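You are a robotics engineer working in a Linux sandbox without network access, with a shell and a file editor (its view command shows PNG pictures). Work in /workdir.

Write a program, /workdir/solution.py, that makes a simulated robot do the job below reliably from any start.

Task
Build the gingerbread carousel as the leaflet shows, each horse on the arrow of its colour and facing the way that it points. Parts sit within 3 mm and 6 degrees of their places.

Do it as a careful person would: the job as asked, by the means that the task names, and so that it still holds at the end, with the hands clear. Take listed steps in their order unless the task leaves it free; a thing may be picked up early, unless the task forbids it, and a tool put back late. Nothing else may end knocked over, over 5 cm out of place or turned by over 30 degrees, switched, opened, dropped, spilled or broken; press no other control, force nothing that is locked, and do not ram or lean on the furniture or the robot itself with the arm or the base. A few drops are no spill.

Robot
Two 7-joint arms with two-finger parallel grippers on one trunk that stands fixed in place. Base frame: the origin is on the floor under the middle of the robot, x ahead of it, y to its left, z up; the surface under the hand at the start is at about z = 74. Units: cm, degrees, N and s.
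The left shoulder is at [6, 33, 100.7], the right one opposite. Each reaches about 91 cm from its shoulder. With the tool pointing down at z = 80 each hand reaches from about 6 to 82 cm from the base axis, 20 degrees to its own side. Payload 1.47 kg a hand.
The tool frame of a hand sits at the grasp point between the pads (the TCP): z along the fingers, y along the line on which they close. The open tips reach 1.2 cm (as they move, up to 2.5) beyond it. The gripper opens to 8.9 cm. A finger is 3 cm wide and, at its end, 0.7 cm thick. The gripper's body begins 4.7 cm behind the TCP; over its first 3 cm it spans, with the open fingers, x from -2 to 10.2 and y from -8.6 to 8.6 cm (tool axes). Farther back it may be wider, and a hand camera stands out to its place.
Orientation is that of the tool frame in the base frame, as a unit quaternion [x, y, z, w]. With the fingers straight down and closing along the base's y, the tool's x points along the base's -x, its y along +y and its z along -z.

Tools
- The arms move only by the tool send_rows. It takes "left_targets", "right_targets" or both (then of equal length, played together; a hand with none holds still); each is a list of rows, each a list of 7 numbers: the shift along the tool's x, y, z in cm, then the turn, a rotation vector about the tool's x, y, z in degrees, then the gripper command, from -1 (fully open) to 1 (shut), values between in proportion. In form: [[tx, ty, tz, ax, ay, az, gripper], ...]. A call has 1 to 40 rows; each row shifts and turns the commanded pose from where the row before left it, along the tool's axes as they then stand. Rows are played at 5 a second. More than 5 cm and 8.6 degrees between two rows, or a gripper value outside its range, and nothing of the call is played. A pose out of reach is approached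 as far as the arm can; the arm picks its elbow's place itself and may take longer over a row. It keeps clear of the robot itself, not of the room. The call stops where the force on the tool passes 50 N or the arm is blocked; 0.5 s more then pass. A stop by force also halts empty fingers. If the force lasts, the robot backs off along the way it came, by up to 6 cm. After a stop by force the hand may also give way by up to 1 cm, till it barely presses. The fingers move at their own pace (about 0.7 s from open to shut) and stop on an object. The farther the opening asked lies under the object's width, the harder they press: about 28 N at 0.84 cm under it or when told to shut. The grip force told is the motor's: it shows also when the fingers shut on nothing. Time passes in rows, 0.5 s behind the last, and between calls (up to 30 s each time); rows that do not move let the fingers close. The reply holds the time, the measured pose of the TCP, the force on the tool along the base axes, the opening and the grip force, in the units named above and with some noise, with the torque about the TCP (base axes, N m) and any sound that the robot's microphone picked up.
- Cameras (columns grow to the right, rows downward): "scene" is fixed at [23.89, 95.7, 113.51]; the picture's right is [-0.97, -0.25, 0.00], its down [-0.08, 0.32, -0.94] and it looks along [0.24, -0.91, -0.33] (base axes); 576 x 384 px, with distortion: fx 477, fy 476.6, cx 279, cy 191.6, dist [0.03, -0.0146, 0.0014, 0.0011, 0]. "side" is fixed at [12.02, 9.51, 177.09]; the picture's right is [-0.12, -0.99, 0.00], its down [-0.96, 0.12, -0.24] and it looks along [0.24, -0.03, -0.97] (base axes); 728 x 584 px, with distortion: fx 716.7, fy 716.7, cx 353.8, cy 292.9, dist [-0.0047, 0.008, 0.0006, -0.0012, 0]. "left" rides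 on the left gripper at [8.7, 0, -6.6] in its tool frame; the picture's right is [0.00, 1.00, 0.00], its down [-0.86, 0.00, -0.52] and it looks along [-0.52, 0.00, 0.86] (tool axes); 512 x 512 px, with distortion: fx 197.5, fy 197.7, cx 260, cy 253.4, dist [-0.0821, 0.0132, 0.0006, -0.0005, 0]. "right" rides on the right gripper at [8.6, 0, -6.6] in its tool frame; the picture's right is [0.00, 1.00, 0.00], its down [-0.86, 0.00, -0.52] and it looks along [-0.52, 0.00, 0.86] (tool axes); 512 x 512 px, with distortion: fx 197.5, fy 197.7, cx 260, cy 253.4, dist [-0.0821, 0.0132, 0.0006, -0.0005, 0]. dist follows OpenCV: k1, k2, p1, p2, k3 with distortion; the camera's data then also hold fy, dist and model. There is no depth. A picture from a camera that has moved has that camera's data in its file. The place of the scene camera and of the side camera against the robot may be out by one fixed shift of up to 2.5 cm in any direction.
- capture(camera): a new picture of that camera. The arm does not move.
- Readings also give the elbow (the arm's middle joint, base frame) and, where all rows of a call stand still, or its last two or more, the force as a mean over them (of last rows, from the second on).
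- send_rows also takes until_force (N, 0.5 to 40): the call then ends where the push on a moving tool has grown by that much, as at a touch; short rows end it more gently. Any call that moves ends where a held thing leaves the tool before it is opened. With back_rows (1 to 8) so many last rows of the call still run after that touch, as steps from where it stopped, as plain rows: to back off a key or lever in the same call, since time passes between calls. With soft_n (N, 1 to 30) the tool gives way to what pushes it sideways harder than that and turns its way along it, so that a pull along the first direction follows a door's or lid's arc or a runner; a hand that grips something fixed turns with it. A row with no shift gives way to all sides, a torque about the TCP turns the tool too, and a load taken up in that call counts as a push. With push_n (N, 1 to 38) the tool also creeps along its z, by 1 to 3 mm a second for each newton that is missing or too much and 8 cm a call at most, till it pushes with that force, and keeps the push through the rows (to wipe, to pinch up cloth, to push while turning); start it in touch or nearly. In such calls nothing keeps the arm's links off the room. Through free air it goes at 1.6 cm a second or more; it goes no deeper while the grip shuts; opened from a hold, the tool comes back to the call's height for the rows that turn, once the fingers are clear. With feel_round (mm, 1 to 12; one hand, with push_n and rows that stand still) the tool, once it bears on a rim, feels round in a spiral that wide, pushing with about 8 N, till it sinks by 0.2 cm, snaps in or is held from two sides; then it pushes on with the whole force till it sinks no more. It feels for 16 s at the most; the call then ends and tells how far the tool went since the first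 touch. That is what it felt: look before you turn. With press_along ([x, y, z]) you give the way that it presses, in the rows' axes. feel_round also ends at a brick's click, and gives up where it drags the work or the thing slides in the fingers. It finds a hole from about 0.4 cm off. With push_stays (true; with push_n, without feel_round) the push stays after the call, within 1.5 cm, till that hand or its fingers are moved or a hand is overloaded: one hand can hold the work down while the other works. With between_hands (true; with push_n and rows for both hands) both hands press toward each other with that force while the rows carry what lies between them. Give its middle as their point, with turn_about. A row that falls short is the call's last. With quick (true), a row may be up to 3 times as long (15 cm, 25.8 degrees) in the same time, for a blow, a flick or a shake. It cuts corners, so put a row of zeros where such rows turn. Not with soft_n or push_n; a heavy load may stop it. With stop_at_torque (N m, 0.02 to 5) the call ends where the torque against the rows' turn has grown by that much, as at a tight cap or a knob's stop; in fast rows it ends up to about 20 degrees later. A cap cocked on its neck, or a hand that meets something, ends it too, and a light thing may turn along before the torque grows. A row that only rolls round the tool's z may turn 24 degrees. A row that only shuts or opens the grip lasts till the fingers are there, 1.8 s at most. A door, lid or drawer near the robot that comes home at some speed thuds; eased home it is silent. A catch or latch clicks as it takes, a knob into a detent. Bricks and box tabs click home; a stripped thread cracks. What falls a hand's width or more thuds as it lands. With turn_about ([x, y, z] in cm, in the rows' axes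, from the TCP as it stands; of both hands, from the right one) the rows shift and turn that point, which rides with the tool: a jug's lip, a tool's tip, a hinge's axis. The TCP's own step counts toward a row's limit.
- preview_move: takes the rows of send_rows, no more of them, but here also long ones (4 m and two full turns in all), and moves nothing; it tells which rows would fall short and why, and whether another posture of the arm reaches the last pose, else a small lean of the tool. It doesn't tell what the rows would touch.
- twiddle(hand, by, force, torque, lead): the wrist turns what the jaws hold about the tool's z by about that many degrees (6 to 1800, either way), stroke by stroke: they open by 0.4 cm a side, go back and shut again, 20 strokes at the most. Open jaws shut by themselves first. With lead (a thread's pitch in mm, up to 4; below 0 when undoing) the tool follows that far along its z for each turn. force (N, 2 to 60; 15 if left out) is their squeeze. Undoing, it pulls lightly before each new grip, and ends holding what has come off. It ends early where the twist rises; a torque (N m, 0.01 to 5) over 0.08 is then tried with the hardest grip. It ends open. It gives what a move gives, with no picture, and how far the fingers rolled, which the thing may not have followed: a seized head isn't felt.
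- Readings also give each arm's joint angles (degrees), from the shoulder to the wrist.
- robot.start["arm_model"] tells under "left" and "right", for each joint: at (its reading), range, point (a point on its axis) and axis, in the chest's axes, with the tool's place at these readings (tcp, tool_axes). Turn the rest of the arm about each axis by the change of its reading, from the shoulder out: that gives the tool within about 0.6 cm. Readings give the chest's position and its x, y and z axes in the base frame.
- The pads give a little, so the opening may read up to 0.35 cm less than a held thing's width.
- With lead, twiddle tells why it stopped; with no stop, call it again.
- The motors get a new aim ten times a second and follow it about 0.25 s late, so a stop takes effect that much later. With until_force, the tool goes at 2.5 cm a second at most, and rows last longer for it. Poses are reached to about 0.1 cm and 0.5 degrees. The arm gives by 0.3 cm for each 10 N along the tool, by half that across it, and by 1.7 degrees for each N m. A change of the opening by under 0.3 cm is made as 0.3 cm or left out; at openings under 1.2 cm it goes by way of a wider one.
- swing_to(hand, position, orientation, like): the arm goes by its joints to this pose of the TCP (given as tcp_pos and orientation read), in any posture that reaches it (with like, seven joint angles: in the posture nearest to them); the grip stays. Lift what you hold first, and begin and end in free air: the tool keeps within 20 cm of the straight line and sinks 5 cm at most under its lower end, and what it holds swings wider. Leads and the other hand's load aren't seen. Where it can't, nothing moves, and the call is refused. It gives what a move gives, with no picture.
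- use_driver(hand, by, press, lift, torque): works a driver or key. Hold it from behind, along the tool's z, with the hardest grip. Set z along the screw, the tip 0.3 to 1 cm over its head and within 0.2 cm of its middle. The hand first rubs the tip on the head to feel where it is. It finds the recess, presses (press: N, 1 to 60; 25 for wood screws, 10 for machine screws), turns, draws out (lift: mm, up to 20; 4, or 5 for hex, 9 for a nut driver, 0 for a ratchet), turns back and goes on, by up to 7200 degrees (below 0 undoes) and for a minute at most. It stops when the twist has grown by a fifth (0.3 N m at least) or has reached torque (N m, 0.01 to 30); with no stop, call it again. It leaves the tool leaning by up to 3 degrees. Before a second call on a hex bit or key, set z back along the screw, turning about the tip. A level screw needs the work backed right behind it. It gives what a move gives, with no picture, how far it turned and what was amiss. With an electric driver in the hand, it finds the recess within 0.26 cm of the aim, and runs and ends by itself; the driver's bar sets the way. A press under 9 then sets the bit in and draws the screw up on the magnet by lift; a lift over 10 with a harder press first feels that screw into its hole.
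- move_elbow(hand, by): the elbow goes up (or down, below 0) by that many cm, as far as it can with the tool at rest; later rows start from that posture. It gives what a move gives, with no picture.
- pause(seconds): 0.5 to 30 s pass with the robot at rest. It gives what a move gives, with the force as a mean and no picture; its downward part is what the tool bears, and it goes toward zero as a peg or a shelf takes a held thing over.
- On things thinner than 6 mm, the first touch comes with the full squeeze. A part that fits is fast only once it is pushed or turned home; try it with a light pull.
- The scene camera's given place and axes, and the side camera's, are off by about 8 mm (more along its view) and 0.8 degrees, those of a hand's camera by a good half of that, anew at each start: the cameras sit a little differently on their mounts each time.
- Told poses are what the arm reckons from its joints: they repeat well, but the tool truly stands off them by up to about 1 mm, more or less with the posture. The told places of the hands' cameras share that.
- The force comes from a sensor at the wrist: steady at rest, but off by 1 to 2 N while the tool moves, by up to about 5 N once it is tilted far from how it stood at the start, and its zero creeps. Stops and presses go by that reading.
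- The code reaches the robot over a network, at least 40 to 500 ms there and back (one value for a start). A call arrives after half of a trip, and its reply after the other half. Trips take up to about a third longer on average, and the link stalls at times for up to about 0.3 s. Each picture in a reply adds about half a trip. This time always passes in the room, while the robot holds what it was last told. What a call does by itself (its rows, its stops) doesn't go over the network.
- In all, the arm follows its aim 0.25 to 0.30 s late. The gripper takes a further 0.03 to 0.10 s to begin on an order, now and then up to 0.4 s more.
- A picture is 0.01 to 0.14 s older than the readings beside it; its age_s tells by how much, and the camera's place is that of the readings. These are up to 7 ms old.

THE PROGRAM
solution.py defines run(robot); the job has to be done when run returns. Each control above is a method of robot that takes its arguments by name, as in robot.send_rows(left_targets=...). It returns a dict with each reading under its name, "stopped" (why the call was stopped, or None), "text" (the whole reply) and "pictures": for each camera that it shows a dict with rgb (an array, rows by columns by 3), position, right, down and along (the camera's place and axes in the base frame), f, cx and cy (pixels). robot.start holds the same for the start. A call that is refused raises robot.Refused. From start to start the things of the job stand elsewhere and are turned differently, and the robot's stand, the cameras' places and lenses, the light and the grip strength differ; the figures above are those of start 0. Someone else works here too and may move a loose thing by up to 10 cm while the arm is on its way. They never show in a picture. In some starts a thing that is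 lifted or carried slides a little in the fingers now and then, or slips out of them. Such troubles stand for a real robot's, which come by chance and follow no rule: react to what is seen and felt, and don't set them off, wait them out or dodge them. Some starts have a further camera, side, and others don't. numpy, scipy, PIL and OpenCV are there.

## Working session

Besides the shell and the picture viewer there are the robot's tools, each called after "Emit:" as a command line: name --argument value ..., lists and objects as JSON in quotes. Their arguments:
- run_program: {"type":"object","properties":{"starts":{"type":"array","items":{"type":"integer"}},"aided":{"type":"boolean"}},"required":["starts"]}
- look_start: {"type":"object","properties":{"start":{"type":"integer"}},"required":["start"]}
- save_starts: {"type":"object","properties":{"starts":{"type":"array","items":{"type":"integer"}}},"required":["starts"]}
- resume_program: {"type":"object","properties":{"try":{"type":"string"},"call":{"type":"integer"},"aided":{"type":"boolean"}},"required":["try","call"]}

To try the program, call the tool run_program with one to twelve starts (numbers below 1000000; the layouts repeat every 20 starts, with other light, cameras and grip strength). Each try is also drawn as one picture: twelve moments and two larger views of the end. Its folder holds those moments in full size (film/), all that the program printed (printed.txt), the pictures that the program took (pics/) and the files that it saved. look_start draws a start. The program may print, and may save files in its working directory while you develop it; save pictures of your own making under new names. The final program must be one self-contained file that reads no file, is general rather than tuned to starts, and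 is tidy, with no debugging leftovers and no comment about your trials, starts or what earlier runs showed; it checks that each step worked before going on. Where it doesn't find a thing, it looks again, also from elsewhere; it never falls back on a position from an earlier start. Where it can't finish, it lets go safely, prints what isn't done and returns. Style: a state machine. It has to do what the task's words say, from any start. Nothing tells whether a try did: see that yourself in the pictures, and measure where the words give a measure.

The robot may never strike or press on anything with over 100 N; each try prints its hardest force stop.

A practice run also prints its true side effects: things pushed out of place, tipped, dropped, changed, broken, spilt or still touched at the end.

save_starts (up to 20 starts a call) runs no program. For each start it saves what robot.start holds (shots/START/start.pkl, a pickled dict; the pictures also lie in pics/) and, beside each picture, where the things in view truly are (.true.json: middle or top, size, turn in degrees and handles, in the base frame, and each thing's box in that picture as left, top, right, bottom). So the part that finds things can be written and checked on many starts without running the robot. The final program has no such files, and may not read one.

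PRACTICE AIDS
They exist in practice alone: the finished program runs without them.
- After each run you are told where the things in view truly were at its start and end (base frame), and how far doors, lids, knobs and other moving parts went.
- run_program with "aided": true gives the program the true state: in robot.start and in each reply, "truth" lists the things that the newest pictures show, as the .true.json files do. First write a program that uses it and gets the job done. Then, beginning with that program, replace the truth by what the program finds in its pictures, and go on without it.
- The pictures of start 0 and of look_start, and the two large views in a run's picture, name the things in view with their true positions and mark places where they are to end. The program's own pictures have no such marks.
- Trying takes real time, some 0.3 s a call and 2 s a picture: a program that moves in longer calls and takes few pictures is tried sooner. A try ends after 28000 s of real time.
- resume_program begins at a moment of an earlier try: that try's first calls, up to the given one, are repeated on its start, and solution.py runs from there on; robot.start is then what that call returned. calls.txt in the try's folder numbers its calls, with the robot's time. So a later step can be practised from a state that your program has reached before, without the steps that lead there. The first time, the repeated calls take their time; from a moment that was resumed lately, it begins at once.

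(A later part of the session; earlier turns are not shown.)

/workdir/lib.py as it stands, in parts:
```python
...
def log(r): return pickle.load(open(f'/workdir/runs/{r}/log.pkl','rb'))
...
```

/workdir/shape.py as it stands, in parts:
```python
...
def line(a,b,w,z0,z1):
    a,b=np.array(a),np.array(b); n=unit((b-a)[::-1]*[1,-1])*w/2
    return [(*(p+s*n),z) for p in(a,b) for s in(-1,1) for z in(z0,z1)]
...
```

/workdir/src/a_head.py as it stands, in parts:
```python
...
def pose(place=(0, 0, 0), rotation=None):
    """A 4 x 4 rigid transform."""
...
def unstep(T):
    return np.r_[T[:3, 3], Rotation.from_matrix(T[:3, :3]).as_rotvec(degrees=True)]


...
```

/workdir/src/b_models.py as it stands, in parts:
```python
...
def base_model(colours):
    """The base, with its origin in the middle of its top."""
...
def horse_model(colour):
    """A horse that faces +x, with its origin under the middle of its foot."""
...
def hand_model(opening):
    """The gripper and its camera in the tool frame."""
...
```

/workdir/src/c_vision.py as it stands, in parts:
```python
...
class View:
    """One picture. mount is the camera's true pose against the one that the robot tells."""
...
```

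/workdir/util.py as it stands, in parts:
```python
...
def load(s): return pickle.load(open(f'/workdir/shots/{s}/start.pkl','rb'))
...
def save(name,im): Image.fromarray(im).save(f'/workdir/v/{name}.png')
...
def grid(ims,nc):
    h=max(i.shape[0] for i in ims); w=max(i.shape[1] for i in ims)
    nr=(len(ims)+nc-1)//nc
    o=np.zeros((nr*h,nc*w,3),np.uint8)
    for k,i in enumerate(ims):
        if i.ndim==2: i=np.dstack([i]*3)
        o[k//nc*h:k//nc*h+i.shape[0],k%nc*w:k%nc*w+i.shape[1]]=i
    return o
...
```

```bash
cd /workdir; cat >> util.py <<'E'
def plot(x,y,c=None,w=760,h=500,title=''):
    im=np.full((h,w,3),255,np.uint8); x=np.asarray(x,float); y=np.asarray(y,float)
    X=lambda v:(45+(v-x.min())/(np.ptp(x)+1e-9)*(w-60)); Y=lambda v:(h-25-(v-y.min())/(np.ptp(y)+1e-9)*(h-50))
    for v in np.linspace(x.min(),x.max(),9): cv2.line(im,(int(X(v)),20),(int(X(v)),h-25),(225,225,225)); cv2.putText(im,'%.2f'%v,(int(X(v))-15,h-8),0,.4,(0,0,0))
    for v in np.linspace(y.min(),y.max(),9): cv2.line(im,(45,int(Y(v))),(w,int(Y(v))),(225,225,225)); cv2.putText(im,'%.2f'%v,(2,int(Y(v))),0,.4,(0,0,0))
    c=np.zeros(len(x)) if c is None else (np.asarray(c,float)-np.min(c))/(np.ptp(c)+1e-9)
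    col=cv2.applyColorMap((c*255).astype(np.uint8)[None],cv2.COLORMAP_JET)[0][:,::-1]
    for a,b,k in zip(X(x),Y(y),col): cv2.circle(im,(int(a),int(b)),4,tuple(map(int,k)),-1)
    cv2.putText(im,title,(50,14),0,.5,(0,0,0)); return im
E
cat > t2.py <<'E'
from util import *
r=np.load('runs/013_start0/res.npy')
wide,wo,ask,F,FL=r[:,0],r[:,1],r[:,7],r[:,9],r[:,11]
save('o',grid([plot(ask,F,r[:,12],title='stick F vs ask (colour: time)'),plot(ask,FL,title='roof F vs ask-3'),plot(ask,wide,F,title='wide vs ask, colour F'),plot(wide,wo-wide,title='wide error')],2))
E
python t2.py
```

```text
(no output)
```

View /workdir/v/o.png

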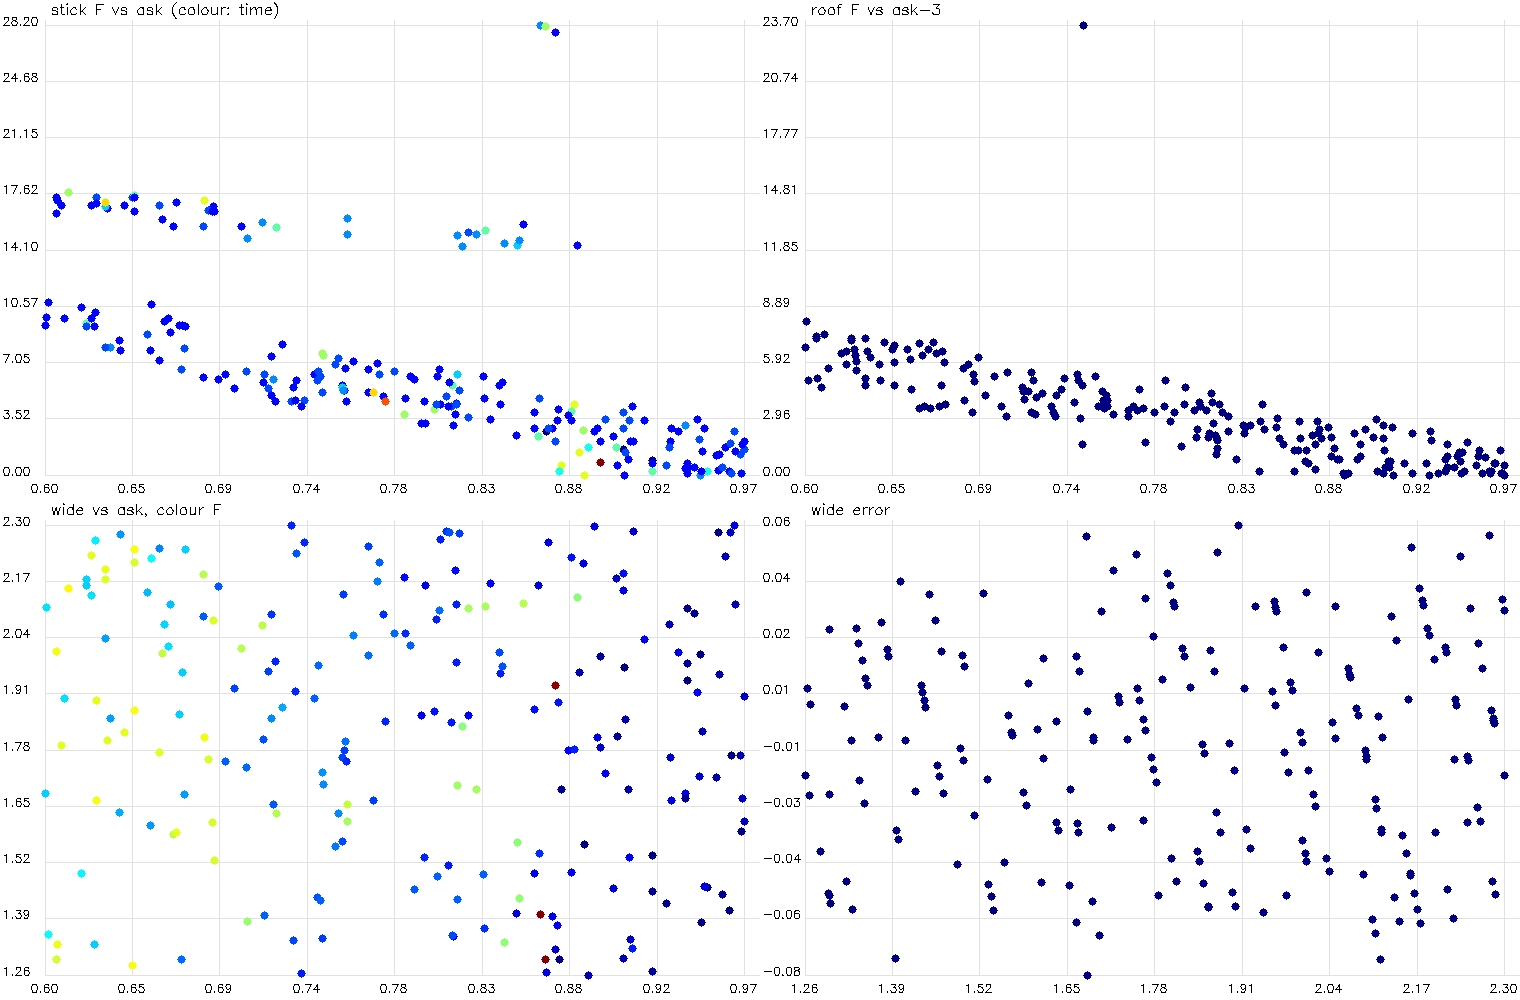

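```bash
cd /workdir; cat > t2.py <<'E'
from util import *
r=np.load('runs/013_start0/res.npy')
wide,wo,ask,F,FL=r[:,0],r[:,1],r[:,7],r[:,9],r[:,11]
an=F>12.5; res=F-np.polyval(np.polyfit(ask[~an],F[~an],1),ask); resL=FL-np.polyval(np.polyfit(ask,FL,1),ask); ok=FL<12
ps=np.arange(0.05,0.45,0.0003)
for name,v in(('wide',wide),('wo',wo),('wide-ask',wide-ask),('wo-ask',wo-ask),('ask',ask)):
    for tn,y,m in(('anom',an-an.mean(),ask<.89),('res',res,~an),('resL',resL,ok)):
        c=np.array([abs(np.sum(y[m]*np.exp(2j*np.pi*v[m]/p)))/np.sqrt(np.sum(y[m]**2)) for p in ps])
        print(name,tn,ps[c.argmax()].round(4),c.max().round(1))
prev=np.r_[0,ask[:-1]]
for name,v in(('wide',wide),('wide-prev',wide-prev)):
    y=wo-wide; y=y-y.mean(); c=np.array([abs(np.sum(y*np.exp(2j*np.pi*v/p)))/np.sqrt(np.sum(y**2)) for p in ps]); print(name,'wideerr',ps[c.argmax()].round(4),c.max().round(1))
E
python t2.py
```

```text
wide anom 0.0602 2.2
wide res 0.0572 2.3
wide resL 0.0632 2.1
wo anom 0.2831 2.5
wo res 0.1001 2.8
wo resL 0.0713 1.3
wide-ask anom 0.0692 2.2
wide-ask res 0.1556 1.6
wide-ask resL 0.0632 1.9
wo-ask anom 0.1004 2.8
wo-ask res 0.122 2.3
wo-ask resL 0.0698 2.2
ask anom 0.2381 2.9
ask res 0.1709 2.7
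ask resL 0.1622 1.7
wide wideerr 0.1181 2.1
wide-prev wideerr 0.0734 2.7
```

```bash
cd /workdir; cat > t2.py <<'E'
from util import *
r=np.load('runs/013_start0/res.npy')
wide,wo,ask,F,FL=r[:,0],r[:,1],r[:,7],r[:,9],r[:,11]
an=F>12.5
print(np.unique(wo,return_counts=True))
ps=np.arange(0.06,0.3,0.0005)
for name,m,f in (('close',(~an)&(F>0.8),lambda k:wo+F/k),('open',np.r_[False,((~an)&(F>.8))[:-1]],lambda k:wo+np.r_[0,F[:-1]]/k),('anom',an,lambda k:wo+F/k)):
    best=max(((abs(np.mean(np.exp(2j*np.pi*f(k)[m]/p))),k,p) for k in np.arange(15,45,.5) for p in ps)); print(name,best,m.sum())
Fp=np.r_[0,F[:-1]]
save('o',grid([plot(Fp,wo-wide,title='wide err vs prev F'),plot(np.arange(len(F))[~an],(F+26*ask)[~an],title='res vs n'),plot(wo-wide,F+26*ask,title='res vs wide err'),plot(r[:,5],F+26*ask,title='res vs time of wide')],2))
for i in np.flatnonzero(an&(ask>.7)): print(r[i,[0,1,5,7,9,12]],'prev',r[i-1,[7,9]],'next',r[min(i+1,219),[0,1]])
E
python t2.py
```

```text
(array([1.24, 1.27, 1.32, 1.36, 1.4 , 1.44, 1.48, 1.51, 1.56, 1.6 , 1.63, 1.68, 1.73, 1.76, 1.8 , 1.84, 1.88, 1.92, 1.96, 1.99, 2.04, 2.08, 2.11, 2.16, 2.21, 2.23, 2.28, 2.33]), array([ 6,  5,  6,  8,  5,  9,  9,  4,  7,  8,  7,  6,  7, 10,  9, 13,  7,  3,  9, 13,  8, 15,  9,  6,  9, 10,  9,  3]))
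close (np.float64(0.6587437103940066), np.float64(44.5), np.float64(0.10100000000000003)) 153
open (np.float64(0.17920612255207932), np.float64(22.0), np.float64(0.1880000000000001)) 152
anom (np.float64(0.4906155890118917), np.float64(22.5), np.float64(0.10050000000000003)) 45
[ 1.56  1.56  1.    0.85 14.4   1.5 ] prev [0.81 3.1 ] next [1.46 1.48]
[ 1.61  1.6   1.2   0.76 15.1   1.4 ] prev [0.62 9.8 ] next [2.26 2.28]
[ 1.38  1.4   1.7   0.71 14.8   1.4 ] prev [ 0.68 15.6 ] next [1.87 1.88]
[ 2.11  2.11  1.2   0.83 15.3   1.7 ] prev [0.75 6.9 ] next [2.26 2.28]
[ 1.83  1.84  1.2   0.82 14.3   1.4 ] prev [0.74 4.7 ] next [2.14 2.08]
[ 1.33  1.36  1.3   0.84 14.5   1.4 ] prev [0.74 4.3 ] next [1.54 1.48]
[ 1.65  1.6   1.2   0.76 16.1   1.4 ] prev [0.62 9.3 ] next [1.76 1.8 ]
[ 2.06  2.08  1.2   0.71 15.8   1.4 ] prev [0.96 0.1 ] next [1.53 1.48]
[ 2.1   2.04  1.2   0.82 15.2   1.3 ] prev [0.78 4.9 ] next [1.94 1.88]
[ 1.4   1.36  1.4   0.86 28.2   1.4 ] prev [0.92 3.4 ] next [2.11 2.04]
[ 1.69  1.63  1.2   0.82 15.    1.4 ] prev [0.76 4.6 ] next [1.38 1.4 ]
[ 1.29  1.24  1.6   0.86 28.1   1.8 ] prev [0.82 3.8 ] next [1.85 1.84]
[ 2.01  1.99  1.2   0.7  15.6   1.2 ] prev [ 0.65 17.4 ] next [1.45 1.48]
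[ 1.43  1.44  1.4   0.85 14.7   1.4 ] prev [0.72 4.6 ] next [1.63 1.6 ]
[ 1.63  1.6   1.3   0.72 15.5   1.7 ] prev [ 0.85 14.7 ] next [2.24 2.21]
[ 1.93  1.96  1.3   0.87 27.7   1.2 ] prev [0.88 3.4 ] next [1.34 1.36]
[ 2.12  2.11  1.2   0.85 15.7   1.2 ] prev [0.77 5.2 ] next [2.13 2.16]
[ 2.13  2.16  1.3   0.88 14.4   1.2 ] prev [ 0.85 15.7 ] next [1.98 1.96]
[ 1.68  1.63  1.2   0.83 15.1   1.4 ] prev [0.83 4.8 ] next [1.98 1.99]
```

View /workdir/v/o.png

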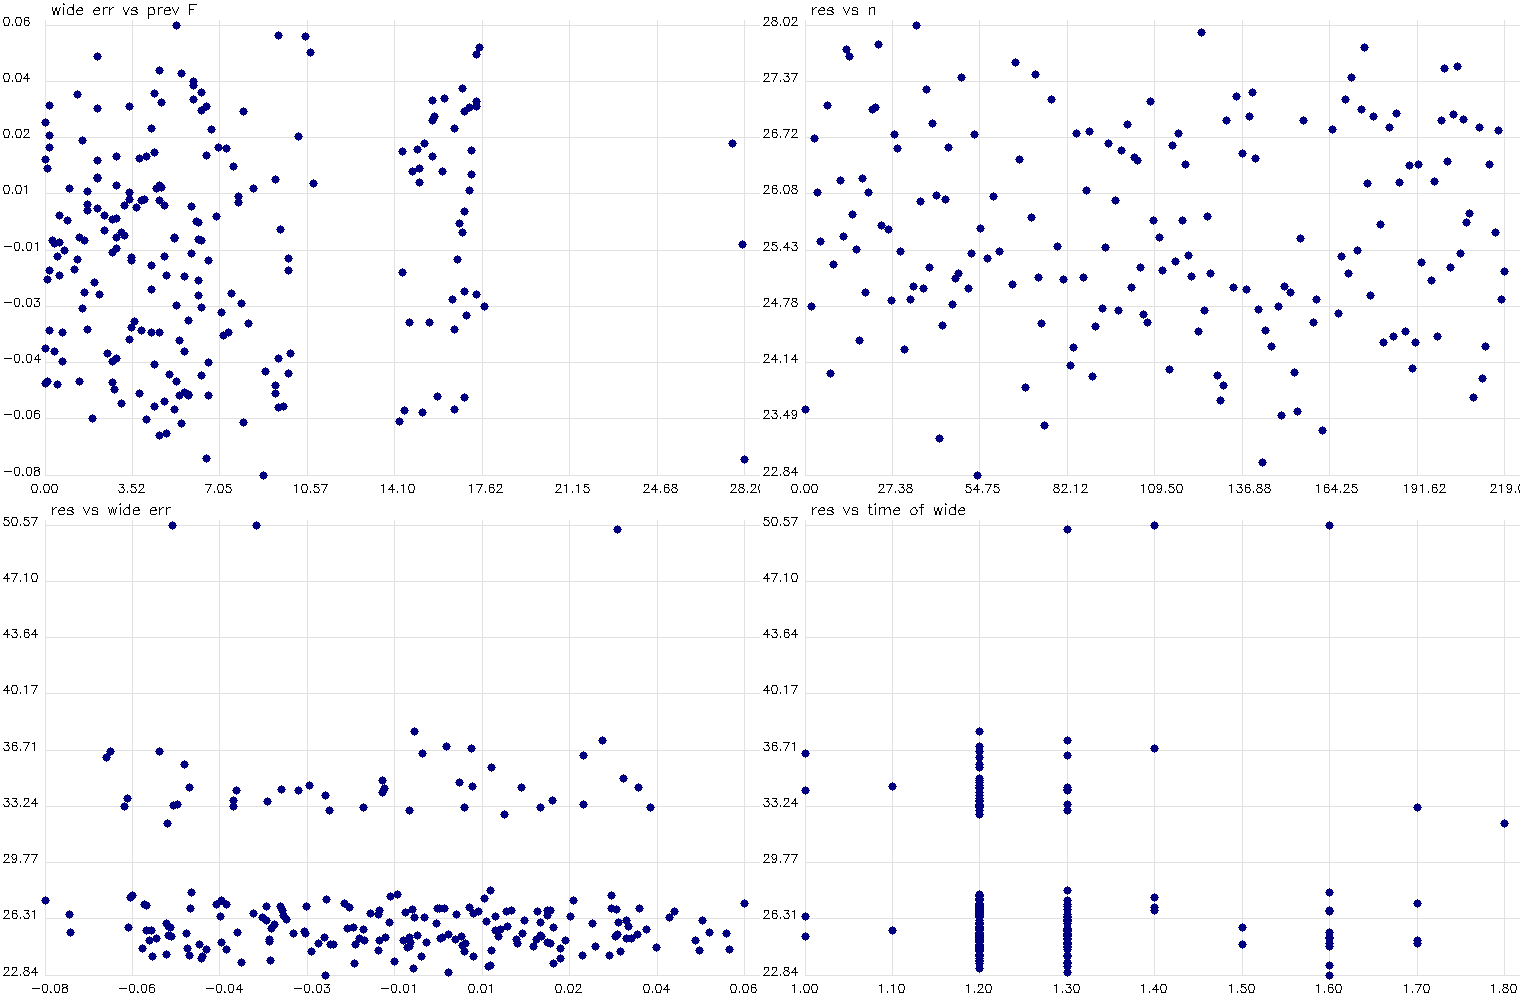

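```bash
cd /workdir; cat > t2.py <<'E'
from util import *
r=np.load('runs/013_start0/res.npy')
wide,wo,ask,F,FL=r[:,0],r[:,1],r[:,7],r[:,9],r[:,11]
an=F>12.5; m=(~an)&(F>0.8)
ps=np.arange(0.09,0.11,0.0002)
best=max(((abs(np.mean(np.exp(2j*np.pi*(wo+F/k)[m]/p))),k,p) for k in np.arange(15,150,1) for p in ps)); print(best)
p=best[2]
ph=(wo-1.0)%p+np.random.default_rng(0).normal(0,.001,len(wo))
save('o',grid([plot(ask,ph,np.minimum(F,18),title='phase vs ask'),plot(ph,F,ask,title='F vs phase, colour ask'),plot((wo-ask)%p,F+26*ask,ask,title='res vs (wo-ask) phase'),plot(wo,F,ask,title='F vs wo')],2))
E
python t2.py
```

```text
(np.float64(0.6721968147816633), np.int64(47), np.float64(0.10100000000000031))
```

View /workdir/v/o.png

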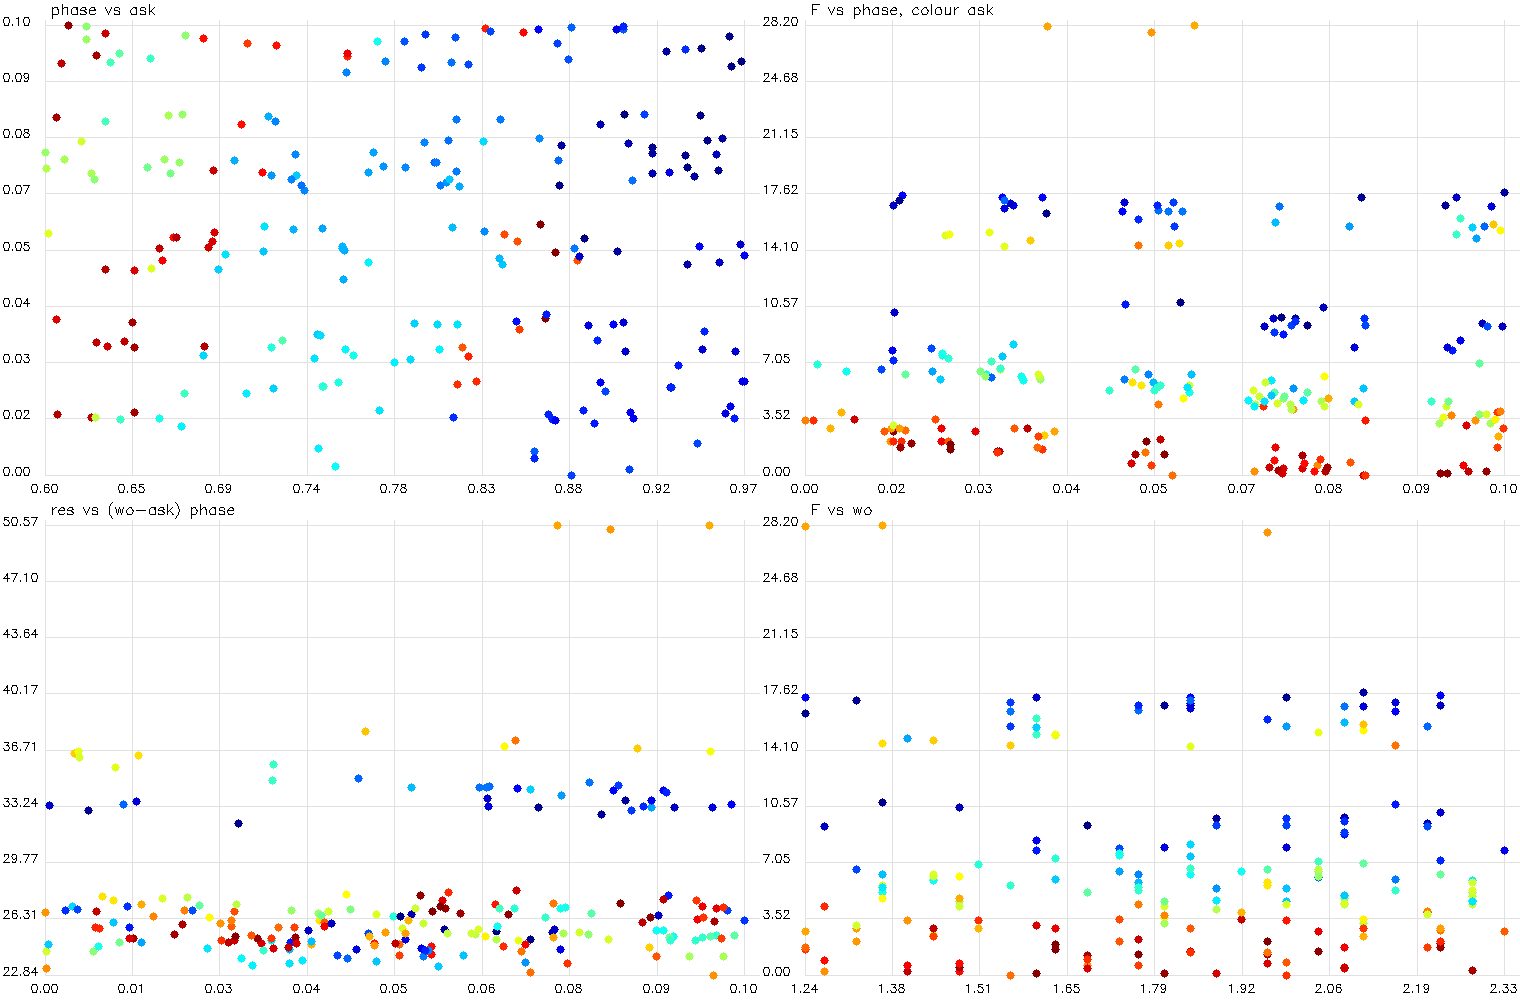

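```bash
cd /workdir
cat > t2.py <<'E'
from lib import *
L=log('010_start0'); ctx=[p['ctx'] for p in L if 'ctx' in p][-1]; M=ctx['mounts']; print({k:(unstep(v[0]),v[1]) for k,v in M.items()})
base=[p['ctx'] for p in L if 'ctx' in p][0]['base']; print(base[:3,3]); BM=base_model(ARROW_COLOURS)
for p in L:
    if 'fits' not in p: continue
    v=View(p,*M[p['cam']]); rd=p['read']; c=p['cam']
    tool=pose(rd[c+'_tcp_pos']+M[c][1],Rotation.from_quat(rd[c+'_orientation'])); v.others=[(hand_model(rd[c+'_opening']),tool)]
    out=f"{p['n']} {c} {p['tag']} camz {v.eye[2]:.1f}"
    if p['tag'][:4] in('cali','line','chec') and p['n']!=34:
        f=Fit([v],BM,base,(1,1,1,1,1,1),[(horse_model('pink'),g['pose']) for g in p['fits'] if g['name']=='horse']); out+=f' base {f.change} s{f.support:.2f}'
    for g in p['fits'][:1]:
        if g['name']=='horse' and p['n']>34:
            f=Fit([v],horse_model(p['tag'].split()[1]),g['guess'],(.5,.5,.5,0,0,1)); out+=f' horse {f.pose[:3,3]-base[:3,3]} s{f.support:.2f} sd {np.sqrt(np.diag(np.linalg.inv(f.information)))[:3]}'
    print(out)
E
python t2.py
```

```text
{'right': (array([ 0.369, -0.266, -0.496, -0.106,  0.113,  0.13 ]), array([0., 0., 0.])), 'left': (array([-0.006,  0.223, -0.351,  0.008,  0.15 , -0.187]), array([ 0.182, -0.268,  0.124]))}
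[48.243 12.889 78.49 ]
3 right calibrate_cameras camz 105.4 base [-0.005  0.009 -0.02   0.082 -0.005  0.025] s0.96
5 right calibrate_cameras camz 105.2 base [ 0.01   0.034 -0.032  0.107  0.036 -0.021] s0.97
7 right calibrate_cameras camz 108.5 base [-0.009 -0.011  0.014 -0.26   0.046  0.011] s0.97
9 right calibrate_cameras camz 105.5 base [-0.    -0.019  0.01   0.123  0.039  0.019] s0.96
11 right calibrate_cameras camz 104.4 base [-0.011  0.029  0.041 -0.042  0.13  -0.013] s0.96
13 right calibrate_cameras camz 105.2 base [-0.022 -0.041  0.033 -0.113  0.161 -0.051] s0.95
20 left calibrate_cameras camz 105.6 base [0.034 0.012 0.058 0.37  0.119 0.208] s0.97
22 left calibrate_cameras camz 105.6 base [-0.058 -0.025 -0.003  0.166  0.178  0.156] s0.96
24 left calibrate_cameras camz 108.6 base [0.003 0.02  0.023 0.036 0.425 0.179] s0.97
26 left calibrate_cameras camz 105.5 base [ 0.017 -0.004  0.04   0.146  0.067  0.227] s0.95
28 left calibrate_cameras camz 104.7 base [-0.003 -0.022  0.002  0.193  0.162  0.203] s0.95
30 left calibrate_cameras camz 105.7 base [-0.051  0.026  0.015  0.215  0.353  0.151] s0.95
34 left calibrate_cameras camz 109.5
36 left approach yellow horse camz 103.1 horse [  3.122 -22.798  -2.215] s0.79 sd [0.073 0.013 0.179]
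38 left approach yellow horse camz 92.8 horse [  3.23  -22.85   -2.041] s0.74 sd [0.095 0.007 0.111]
44 left line_up yellow horse camz 94.0 base [-0.    -0.091  0.071  0.029  0.175  0.165] s0.97 horse [5.138 3.853 2.964] s0.36 sd [0.134 0.015 0.102]
49 left check yellow horse camz 93.7 base [ 0.018 -0.105  0.055  0.028  0.213  0.15 ] s0.92 horse [ 4.974  3.702 -1.828] s0.19 sd [0.175 0.02  0.207]
52 left approach purple horse camz 103.1 horse [  3.051 -27.976  -2.325] s0.84 sd [0.079 0.012 0.191]
54 left approach purple horse camz 92.9 horse [  2.755 -27.995  -1.95 ] s0.76 sd [0.071 0.006 0.087]
60 left line_up purple horse camz 94.2 base [ 0.045 -0.064  0.087  0.232  0.009  0.158] s0.87 horse [-1.891  6.06   3.328] s0.71 sd [0.036 0.025 0.03 ]
73 left check purple horse camz 93.9 base [ 0.049 -0.033  0.068  0.204  0.088  0.151] s0.86 horse [-1.773  6.118 -1.117] s0.71 sd [0.097 0.007 0.114]
77 right approach pink horse camz 103.0 horse [  2.941 -33.18   -2.367] s0.91 sd [0.078 0.012 0.185]
79 right approach pink horse camz 92.8 horse [  3.33  -33.2    -1.866] s0.81 sd [0.05  0.006 0.06 ]
85 right line_up pink horse camz 94.1 base [-0.017 -0.005  0.06  -0.017 -0.026 -0.04 ] s0.79 horse [-6.336  0.01   3.342] s0.75 sd [0.04  0.023 0.031]
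100 right check pink horse camz 93.9 base [-0.012  0.007  0.047 -0.002  0.004 -0.028] s0.78 horse [-6.413  0.243 -1.193] s0.77 sd [0.084 0.007 0.098]
103 right approach blue horse camz 103.1 horse [  2.93  -17.586  -2.358] s0.81 sd [0.098 0.015 0.233]
105 right approach blue horse camz 92.8 horse [  3.069 -17.586  -2.106] s0.72 sd [0.108 0.013 0.134]
112 right approach blue horse camz 103.0 horse [  2.637 -17.868  -2.583] s0.31 sd [0.132 0.037 0.408]
```

```bash
cd /workdir && ls && cat mk.sh && wc -l src/*.py
```

```text
a.txt
b.txt
ba0.py
ba1.py
cal0.pkl
cal1.pkl
cal8.pkl
dev.py
devrun.py
e1.py
e2.py
e3.py
e4.py
e5.py
e6.py
e7.py
e8.py
e9.py
lib.py
mk.sh
pics
runs
shape.py
shots
solution.py
src
start0
t.py
t2.py
util.py
v
xlib.py
cd /workdir; cat src/*.py dev.py devrun.py > solution.py; python -c "import ast;ast.parse(open('solution.py').read())"; python -m pyflakes solution.py 2>/dev/null | head
  155 src/a_head.py
   96 src/b_models.py
  269 src/c_vision.py
  118 src/d_motion.py
  409 src/e_job.py
 1047 total
```

```bash
cd /workdir && cat src/a_head.py src/b_models.py
```

```text
"""Builds the gingerbread carousel.

Each hand camera is first calibrated on the carousel's base. Every part is then found by its
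colours, measured by fitting a solid model to the edges in the pictures, gripped lightly, measured
again in the fingers and lowered into its seat under a force guard. Units: cm, degrees, N.
"""
import cv2
import numpy as np
from scipy.ndimage import gaussian_filter1d, map_coordinates
from scipy.optimize import least_squares
from scipy.spatial import ConvexHull
from scipy.spatial.transform import Rotation


# ---------------------------------------------------------------------------------- geometry

def pose(place=(0, 0, 0), rotation=None):
    """A 4 x 4 rigid transform."""
    T = np.eye(4)
    T[:3, 3] = place
    if rotation is not None:
        T[:3, :3] = rotation.as_matrix()
    return T


def turn(axes, *angles):
    return pose(rotation=Rotation.from_euler(axes, angles if len(angles) > 1 else angles[0], degrees=True))


def upright(place, yaw=0.0):
    return pose(place) @ turn('z', yaw)


def pointing_down(place, yaw, pitch=0.0, roll=0.0):
    """A tool pose with the fingers down and the camera's side toward yaw."""
    return upright(place, yaw) @ turn('XYX', 180, -pitch, roll)


def step(six):
    """The transform of a shift (cm) and a rotation vector (degrees)."""
    return pose(six[:3], Rotation.from_rotvec(six[3:], degrees=True))


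def unstep(T):
    return np.r_[T[:3, 3], Rotation.from_matrix(T[:3, :3]).as_rotvec(degrees=True)]


def inverse(T):
    return np.linalg.inv(T)


def apply(T, points):
    return np.asarray(points, float) @ T[:3, :3].T + T[:3, 3]


def shifted(T, by):
    return pose(by) @ T


def raised(T, by):
    return shifted(T, (0, 0, by))


def yaw_of(T):
    return np.degrees(np.arctan2(T[1, 0], T[0, 0]))


def tilt_of(T):
    return np.degrees(np.arccos(min(1.0, abs(T[2, 2]))))


def wrap(angle):
    return (angle + 180) % 360 - 180


def apart(A, B):
    """The level distance between two poses."""
    return np.linalg.norm(A[:2, 3] - B[:2, 3])


def unit(vectors):
    return vectors / np.linalg.norm(vectors, axis=-1, keepdims=True)


def lattice(*axes):
    return np.stack(np.meshgrid(*axes, indexing='ij'), -1).reshape(-1, len(axes))


def span(reach, pitch):
    count = int(round(reach / pitch))
    return np.arange(-count, count + 1) * pitch


class Solid:
    """A convex piece of a model. Its colour may be None (any); a mute piece only hides others."""

    def __init__(self, colour, points, mute=False):
        hull = ConvexHull(points)
        facet, corner = np.nonzero(hull.neighbors > np.arange(len(hull.neighbors))[:, None])
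        self.colour, self.mute = colour, mute
        self.points = hull.points[hull.vertices]
        self.centre = self.points.mean(0)
        self.radius = np.linalg.norm(self.points - self.centre, axis=1).max()
        self.facets = hull.equations
        self.planes = np.unique(hull.equations.round(6), axis=0)
        self.sides = np.c_[facet, hull.neighbors[facet, corner]]
        self.ends = hull.points[hull.simplices[facet[:, None], (corner[:, None] + [1, 2]) % 3]]

    def outline(self, eye, spacing):
        """Points along the silhouette seen from eye, and the outward directions across the view."""
        facing = self.facets[:, :3] @ eye + self.facets[:, 3] > 0
        ends = self.ends[facing[self.sides[:, 0]] != facing[self.sides[:, 1]]]
        if not len(ends):
            return np.zeros((0, 3)), np.zeros((0, 3))
        across = np.cross(ends[:, 1] - ends[:, 0], unit(ends.mean(1) - eye))
        lengths = np.linalg.norm(across, axis=1)
        total = np.cumsum(lengths)
        marks = np.arange(spacing / 2, total[-1], spacing)
        which = np.searchsorted(total, marks)
        share = ((total[which] - marks) / lengths[which])[:, None]
        points = ends[which, 0] * share + ends[which, 1] * (1 - share)
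        outward = unit(across[which])
        return points, outward * np.sign(np.sum(outward * (points - self.centre), 1))[:, None]

    def ranges(self, eye, rays):
        """How far each ray from eye runs till it meets the piece (inf if it misses)."""
        ranges = np.full(len(rays), np.inf)
        near = np.linalg.norm(np.cross(rays, self.centre - eye), axis=1) < self.radius
        slope = rays[near] @ self.planes[:, :3].T + 1e-12
        crossing = -(self.planes[:, :3] @ eye + self.planes[:, 3]) / slope
        enter = np.where(slope < 0, crossing, 0).max(1, initial=0)
        leave = np.where(slope > 0, crossing, np.inf).min(1)
        ranges[near] = np.where(enter < leave, enter, np.inf)
        return ranges


def lathe(profile, at=(0, 0), sides=32):
    """The corners of a body of revolution with the given (radius, height) profile."""
    angles = (np.arange(sides) + 0.5) * 2 * np.pi / sides
    return [(at[0] + r * np.cos(a), at[1] + r * np.sin(a), z) for r, z in profile for a in angles]


def disc(radius, low, high, at=(0, 0), sides=32):
    return lathe([(radius, low), (radius, high)], at, sides)


def slab(outline, thickness):
    """The corners of an upright plate with the given (x, z) outline."""
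    return [(x, y, z) for x, z in outline for y in (-thickness / 2, thickness / 2)]


def box(xs, ys, zs):
    return lattice(xs, ys, zs)


# ---------------------------------------------------------------------------- the kit's parts

ARROW_COLOURS = ('yellow', 'purple', 'pink', 'blue', 'green')
HOLES = [turn('z', 72 * k) @ pose((7.8, 0, 0)) for k in range(5)]
SLOTS = [turn('z', 72 * k + 36) @ upright((6.4, 0, 0), 90) for k in range(5)]


def base_model(colours):
    """The base, with its origin in the middle of its top."""
    model = [Solid('brown', disc(9.4, -1.5, 0), mute=True), Solid(None, disc(1.84, 0, 0.002))]
    for hole, slot, colour in zip(HOLES, SLOTS, colours):
        head = [(x, y, z) for x, y in ((1.8, -1.5), (1.8, 1.5), (3.22, 0)) for z in (0, 0.066)]
        model += [Solid('dark', disc(0.52, 0, 0.002, hole[:2, 3], 16)),
                  Solid(colour, apply(slot, box((-1.92, 1.8), (-1.11, 1.11), (0, 0.066)))),
                  Solid(colour, apply(slot, head)),
                  Solid('dark', apply(slot, box((-1.53, 1.53), (-0.43, 0.43), (0.066, 0.068))))]
    return model


def horse_model(colour):
    """A horse that faces +x, with its origin under the middle of its foot."""
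    dough = [
        [(-1.3, 0), (1.3, 0), (1.48, 0.2), (1.48, 1.83), (-1.48, 1.83), (-1.48, 0.2)],
        [(-1.47, 1.83), (-0.92, 1.83), (-0.72, 2.9), (-1.3, 2.5)],
        [(-1.3, 2.5), (-0.72, 2.9), (-1.78, 3.45)],
        [(0.7, 1.83), (1.22, 1.83), (1.22, 2.95), (0.7, 2.95)],
        [(1.82, 2.3), (2.18, 2.38), (1.95, 3.5), (1.55, 3.72), (1.55, 3.0)],
        [(-0.72, 2.9), (-0.2, 2.78), (1.6, 2.9), (1.58, 4.2), (-1.6, 4.1), (-1.78, 3.45)],
        [(-2.5, 2.87), (-2.35, 2.83), (-1.6, 3.75), (-1.6, 4.1), (-2.05, 4.22), (-2.5, 3.5)],
        [(0.5, 4.1), (1.55, 4.1), (1.95, 5.4), (1.68, 5.9), (0.95, 5.0)],
        [(1.55, 4.55), (2.42, 4.12), (2.58, 4.45), (1.9, 5.5), (1.5, 5.2)]]
    icing = [[(-1.07, 4.28), (0.48, 4.28), (0.3, 3.38), (-0.4, 3.08), (-1.0, 3.38)],
             [(0.5, 4.45), (0.85, 4.38), (1.1, 5.0), (0.78, 5.32), (0.5, 4.8)],
             [(1.1, 5.0), (1.6, 5.4), (1.42, 5.7), (0.78, 5.32)]]
    return [Solid('brown', slab(part, 0.8)) for part in dough] + [Solid(colour, slab(part, 0.9)) for part in icing]


def star_model():
    """The star in the x-z plane, with its origin at the end of its pin."""
    corners = [((0.83 if k % 2 else 1.67) * np.sin(k * np.pi / 5), 3.6 + (0.83 if k % 2 else 1.67) * np.cos(k * np.pi / 5))
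               for k in range(10)]
    rays = [[corners[k - 1], corners[k], corners[k + 1], (0, 3.6)] for k in range(0, 10, 2)]
    return [Solid('yellow', slab(ray, 0.8)) for ray in rays] + [Solid(None, disc(0.225, 0, 2.8, sides=12))]


def piping(start, end):
    """A line of white icing on the roof, between two (radius, angle) places."""
    a, b = (radius * np.array([np.cos(np.radians(angle)), np.sin(np.radians(angle))]) for radius, angle in (start, end))
    side = 0.1 * unit(b - a)[::-1] * [1, -1]
    return Solid('white', [(*corner, z) for corner in (a - side, a + side, b - side, b + side) for z in (0.8, 0.94)])


def roof_model():
    """The roof, with its origin in the middle of its underside."""
    model = [Solid('brown', disc(9.65, 0, 0.8, sides=72)), Solid('brown', disc(2.05, 0.8, 2.4)), Solid(None, disc(0.72, 2.4, 2.402))]
    model += [Solid(None, disc(0.65, 0.8, 0.802, hole[:2, 3], 20)) for hole in HOLES]
    model += [piping((3.05, angle), (6.25, angle)) for angle in range(0, 360, 72)]
    return model + [piping((9.35, angle), (9.03, angle + half)) for angle in range(0, 360, 18) for half in (-9, 9)]


def column_model():
    model = [Solid('tan', lathe([(1.68, 0), (1.8, 0.15), (1.8, 2.55)]))]
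    for ring in 2.68 + 1.53 * np.arange(5):
        model += [Solid('white', disc(1.91, ring - 0.125, ring + 0.125)), Solid('tan', disc(1.8, ring + 0.125, min(ring + 1.405, 9.6)))]
    return model + [Solid('tan', lathe([(0.55, 9.6), (0.55, 10.3), (0.3, 10.8)], sides=16))]


STICK = [Solid('candy', lathe([(0.4, 0), (0.49, 0.1), (0.49, 11.5), (0.4, 11.6)], sides=24))]
GUMDROP = [Solid('green', lathe([(1.11, 0), (1.11, 1.2), (0.87, 1.85), (0.4, 2.14), (0.05, 2.19)]))]
CONE = [Solid('tan', lathe([(2.6, 0), (2.6, 1.9), (2.41, 2.45), (0.7, 5.74)])), Solid('dark', disc(0.28, 5.74, 5.742, sides=12))]
STAR, ROOF, COLUMN = star_model(), roof_model(), column_model()

# Plainer shapes for the search, in the colours that the parts blur to from afar.
PLAIN_STICK = [Solid('striped', disc(0.49, 0, 11.6, sides=12))]
PLAIN_COLUMN = [Solid('wafer', disc(1.85, 0, 9.6))]
PLAIN_ROOF = [Solid('brown', disc(9.05, 0.7, 0.8)), Solid('brown', disc(2.05, 0.8, 2.4))]
PLAIN_ROOF += [Solid('white', disc(0.65, 0.8, 0.802, hole[:2, 3], 12)) for hole in HOLES]


def finger_reach(opening):
    """How far the fingertips lie beyond the TCP."""
    return float(np.interp(opening, [1, 4, 7, 8.9], [2.5, 2.3, 1.85, 1.2]))


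def hand_model(opening):
    """The gripper and its camera in the tool frame."""
    tip, half = finger_reach(opening), opening / 2
    model = [box((-3, 3.4), (-5.8, 5.8), (-20, -5.2)), box((-6, -3), (-2, 2), (-14, -7.3))]
    for side in (-1, 1):
        link = [(half + 0.2, tip - 4), (half + 1.5, tip - 4), (5.8 + 0.32 * opening, tip - 6.5), (5.8, -5.5), (1.2, -5.5)]
        model += [box((-1.52, 1.52), (side * half, side * (half + 0.72)), (tip - 3.9, tip)),
                  box((-0.95, 0.95), (side * half, side * (half + 1.45)), (tip - 4.2, tip - 0.8)),
                  [(x, side * y, z) for x in (-1.35, 1.35) for y, z in link]]
    return [Solid('dark', points) for points in model]
```

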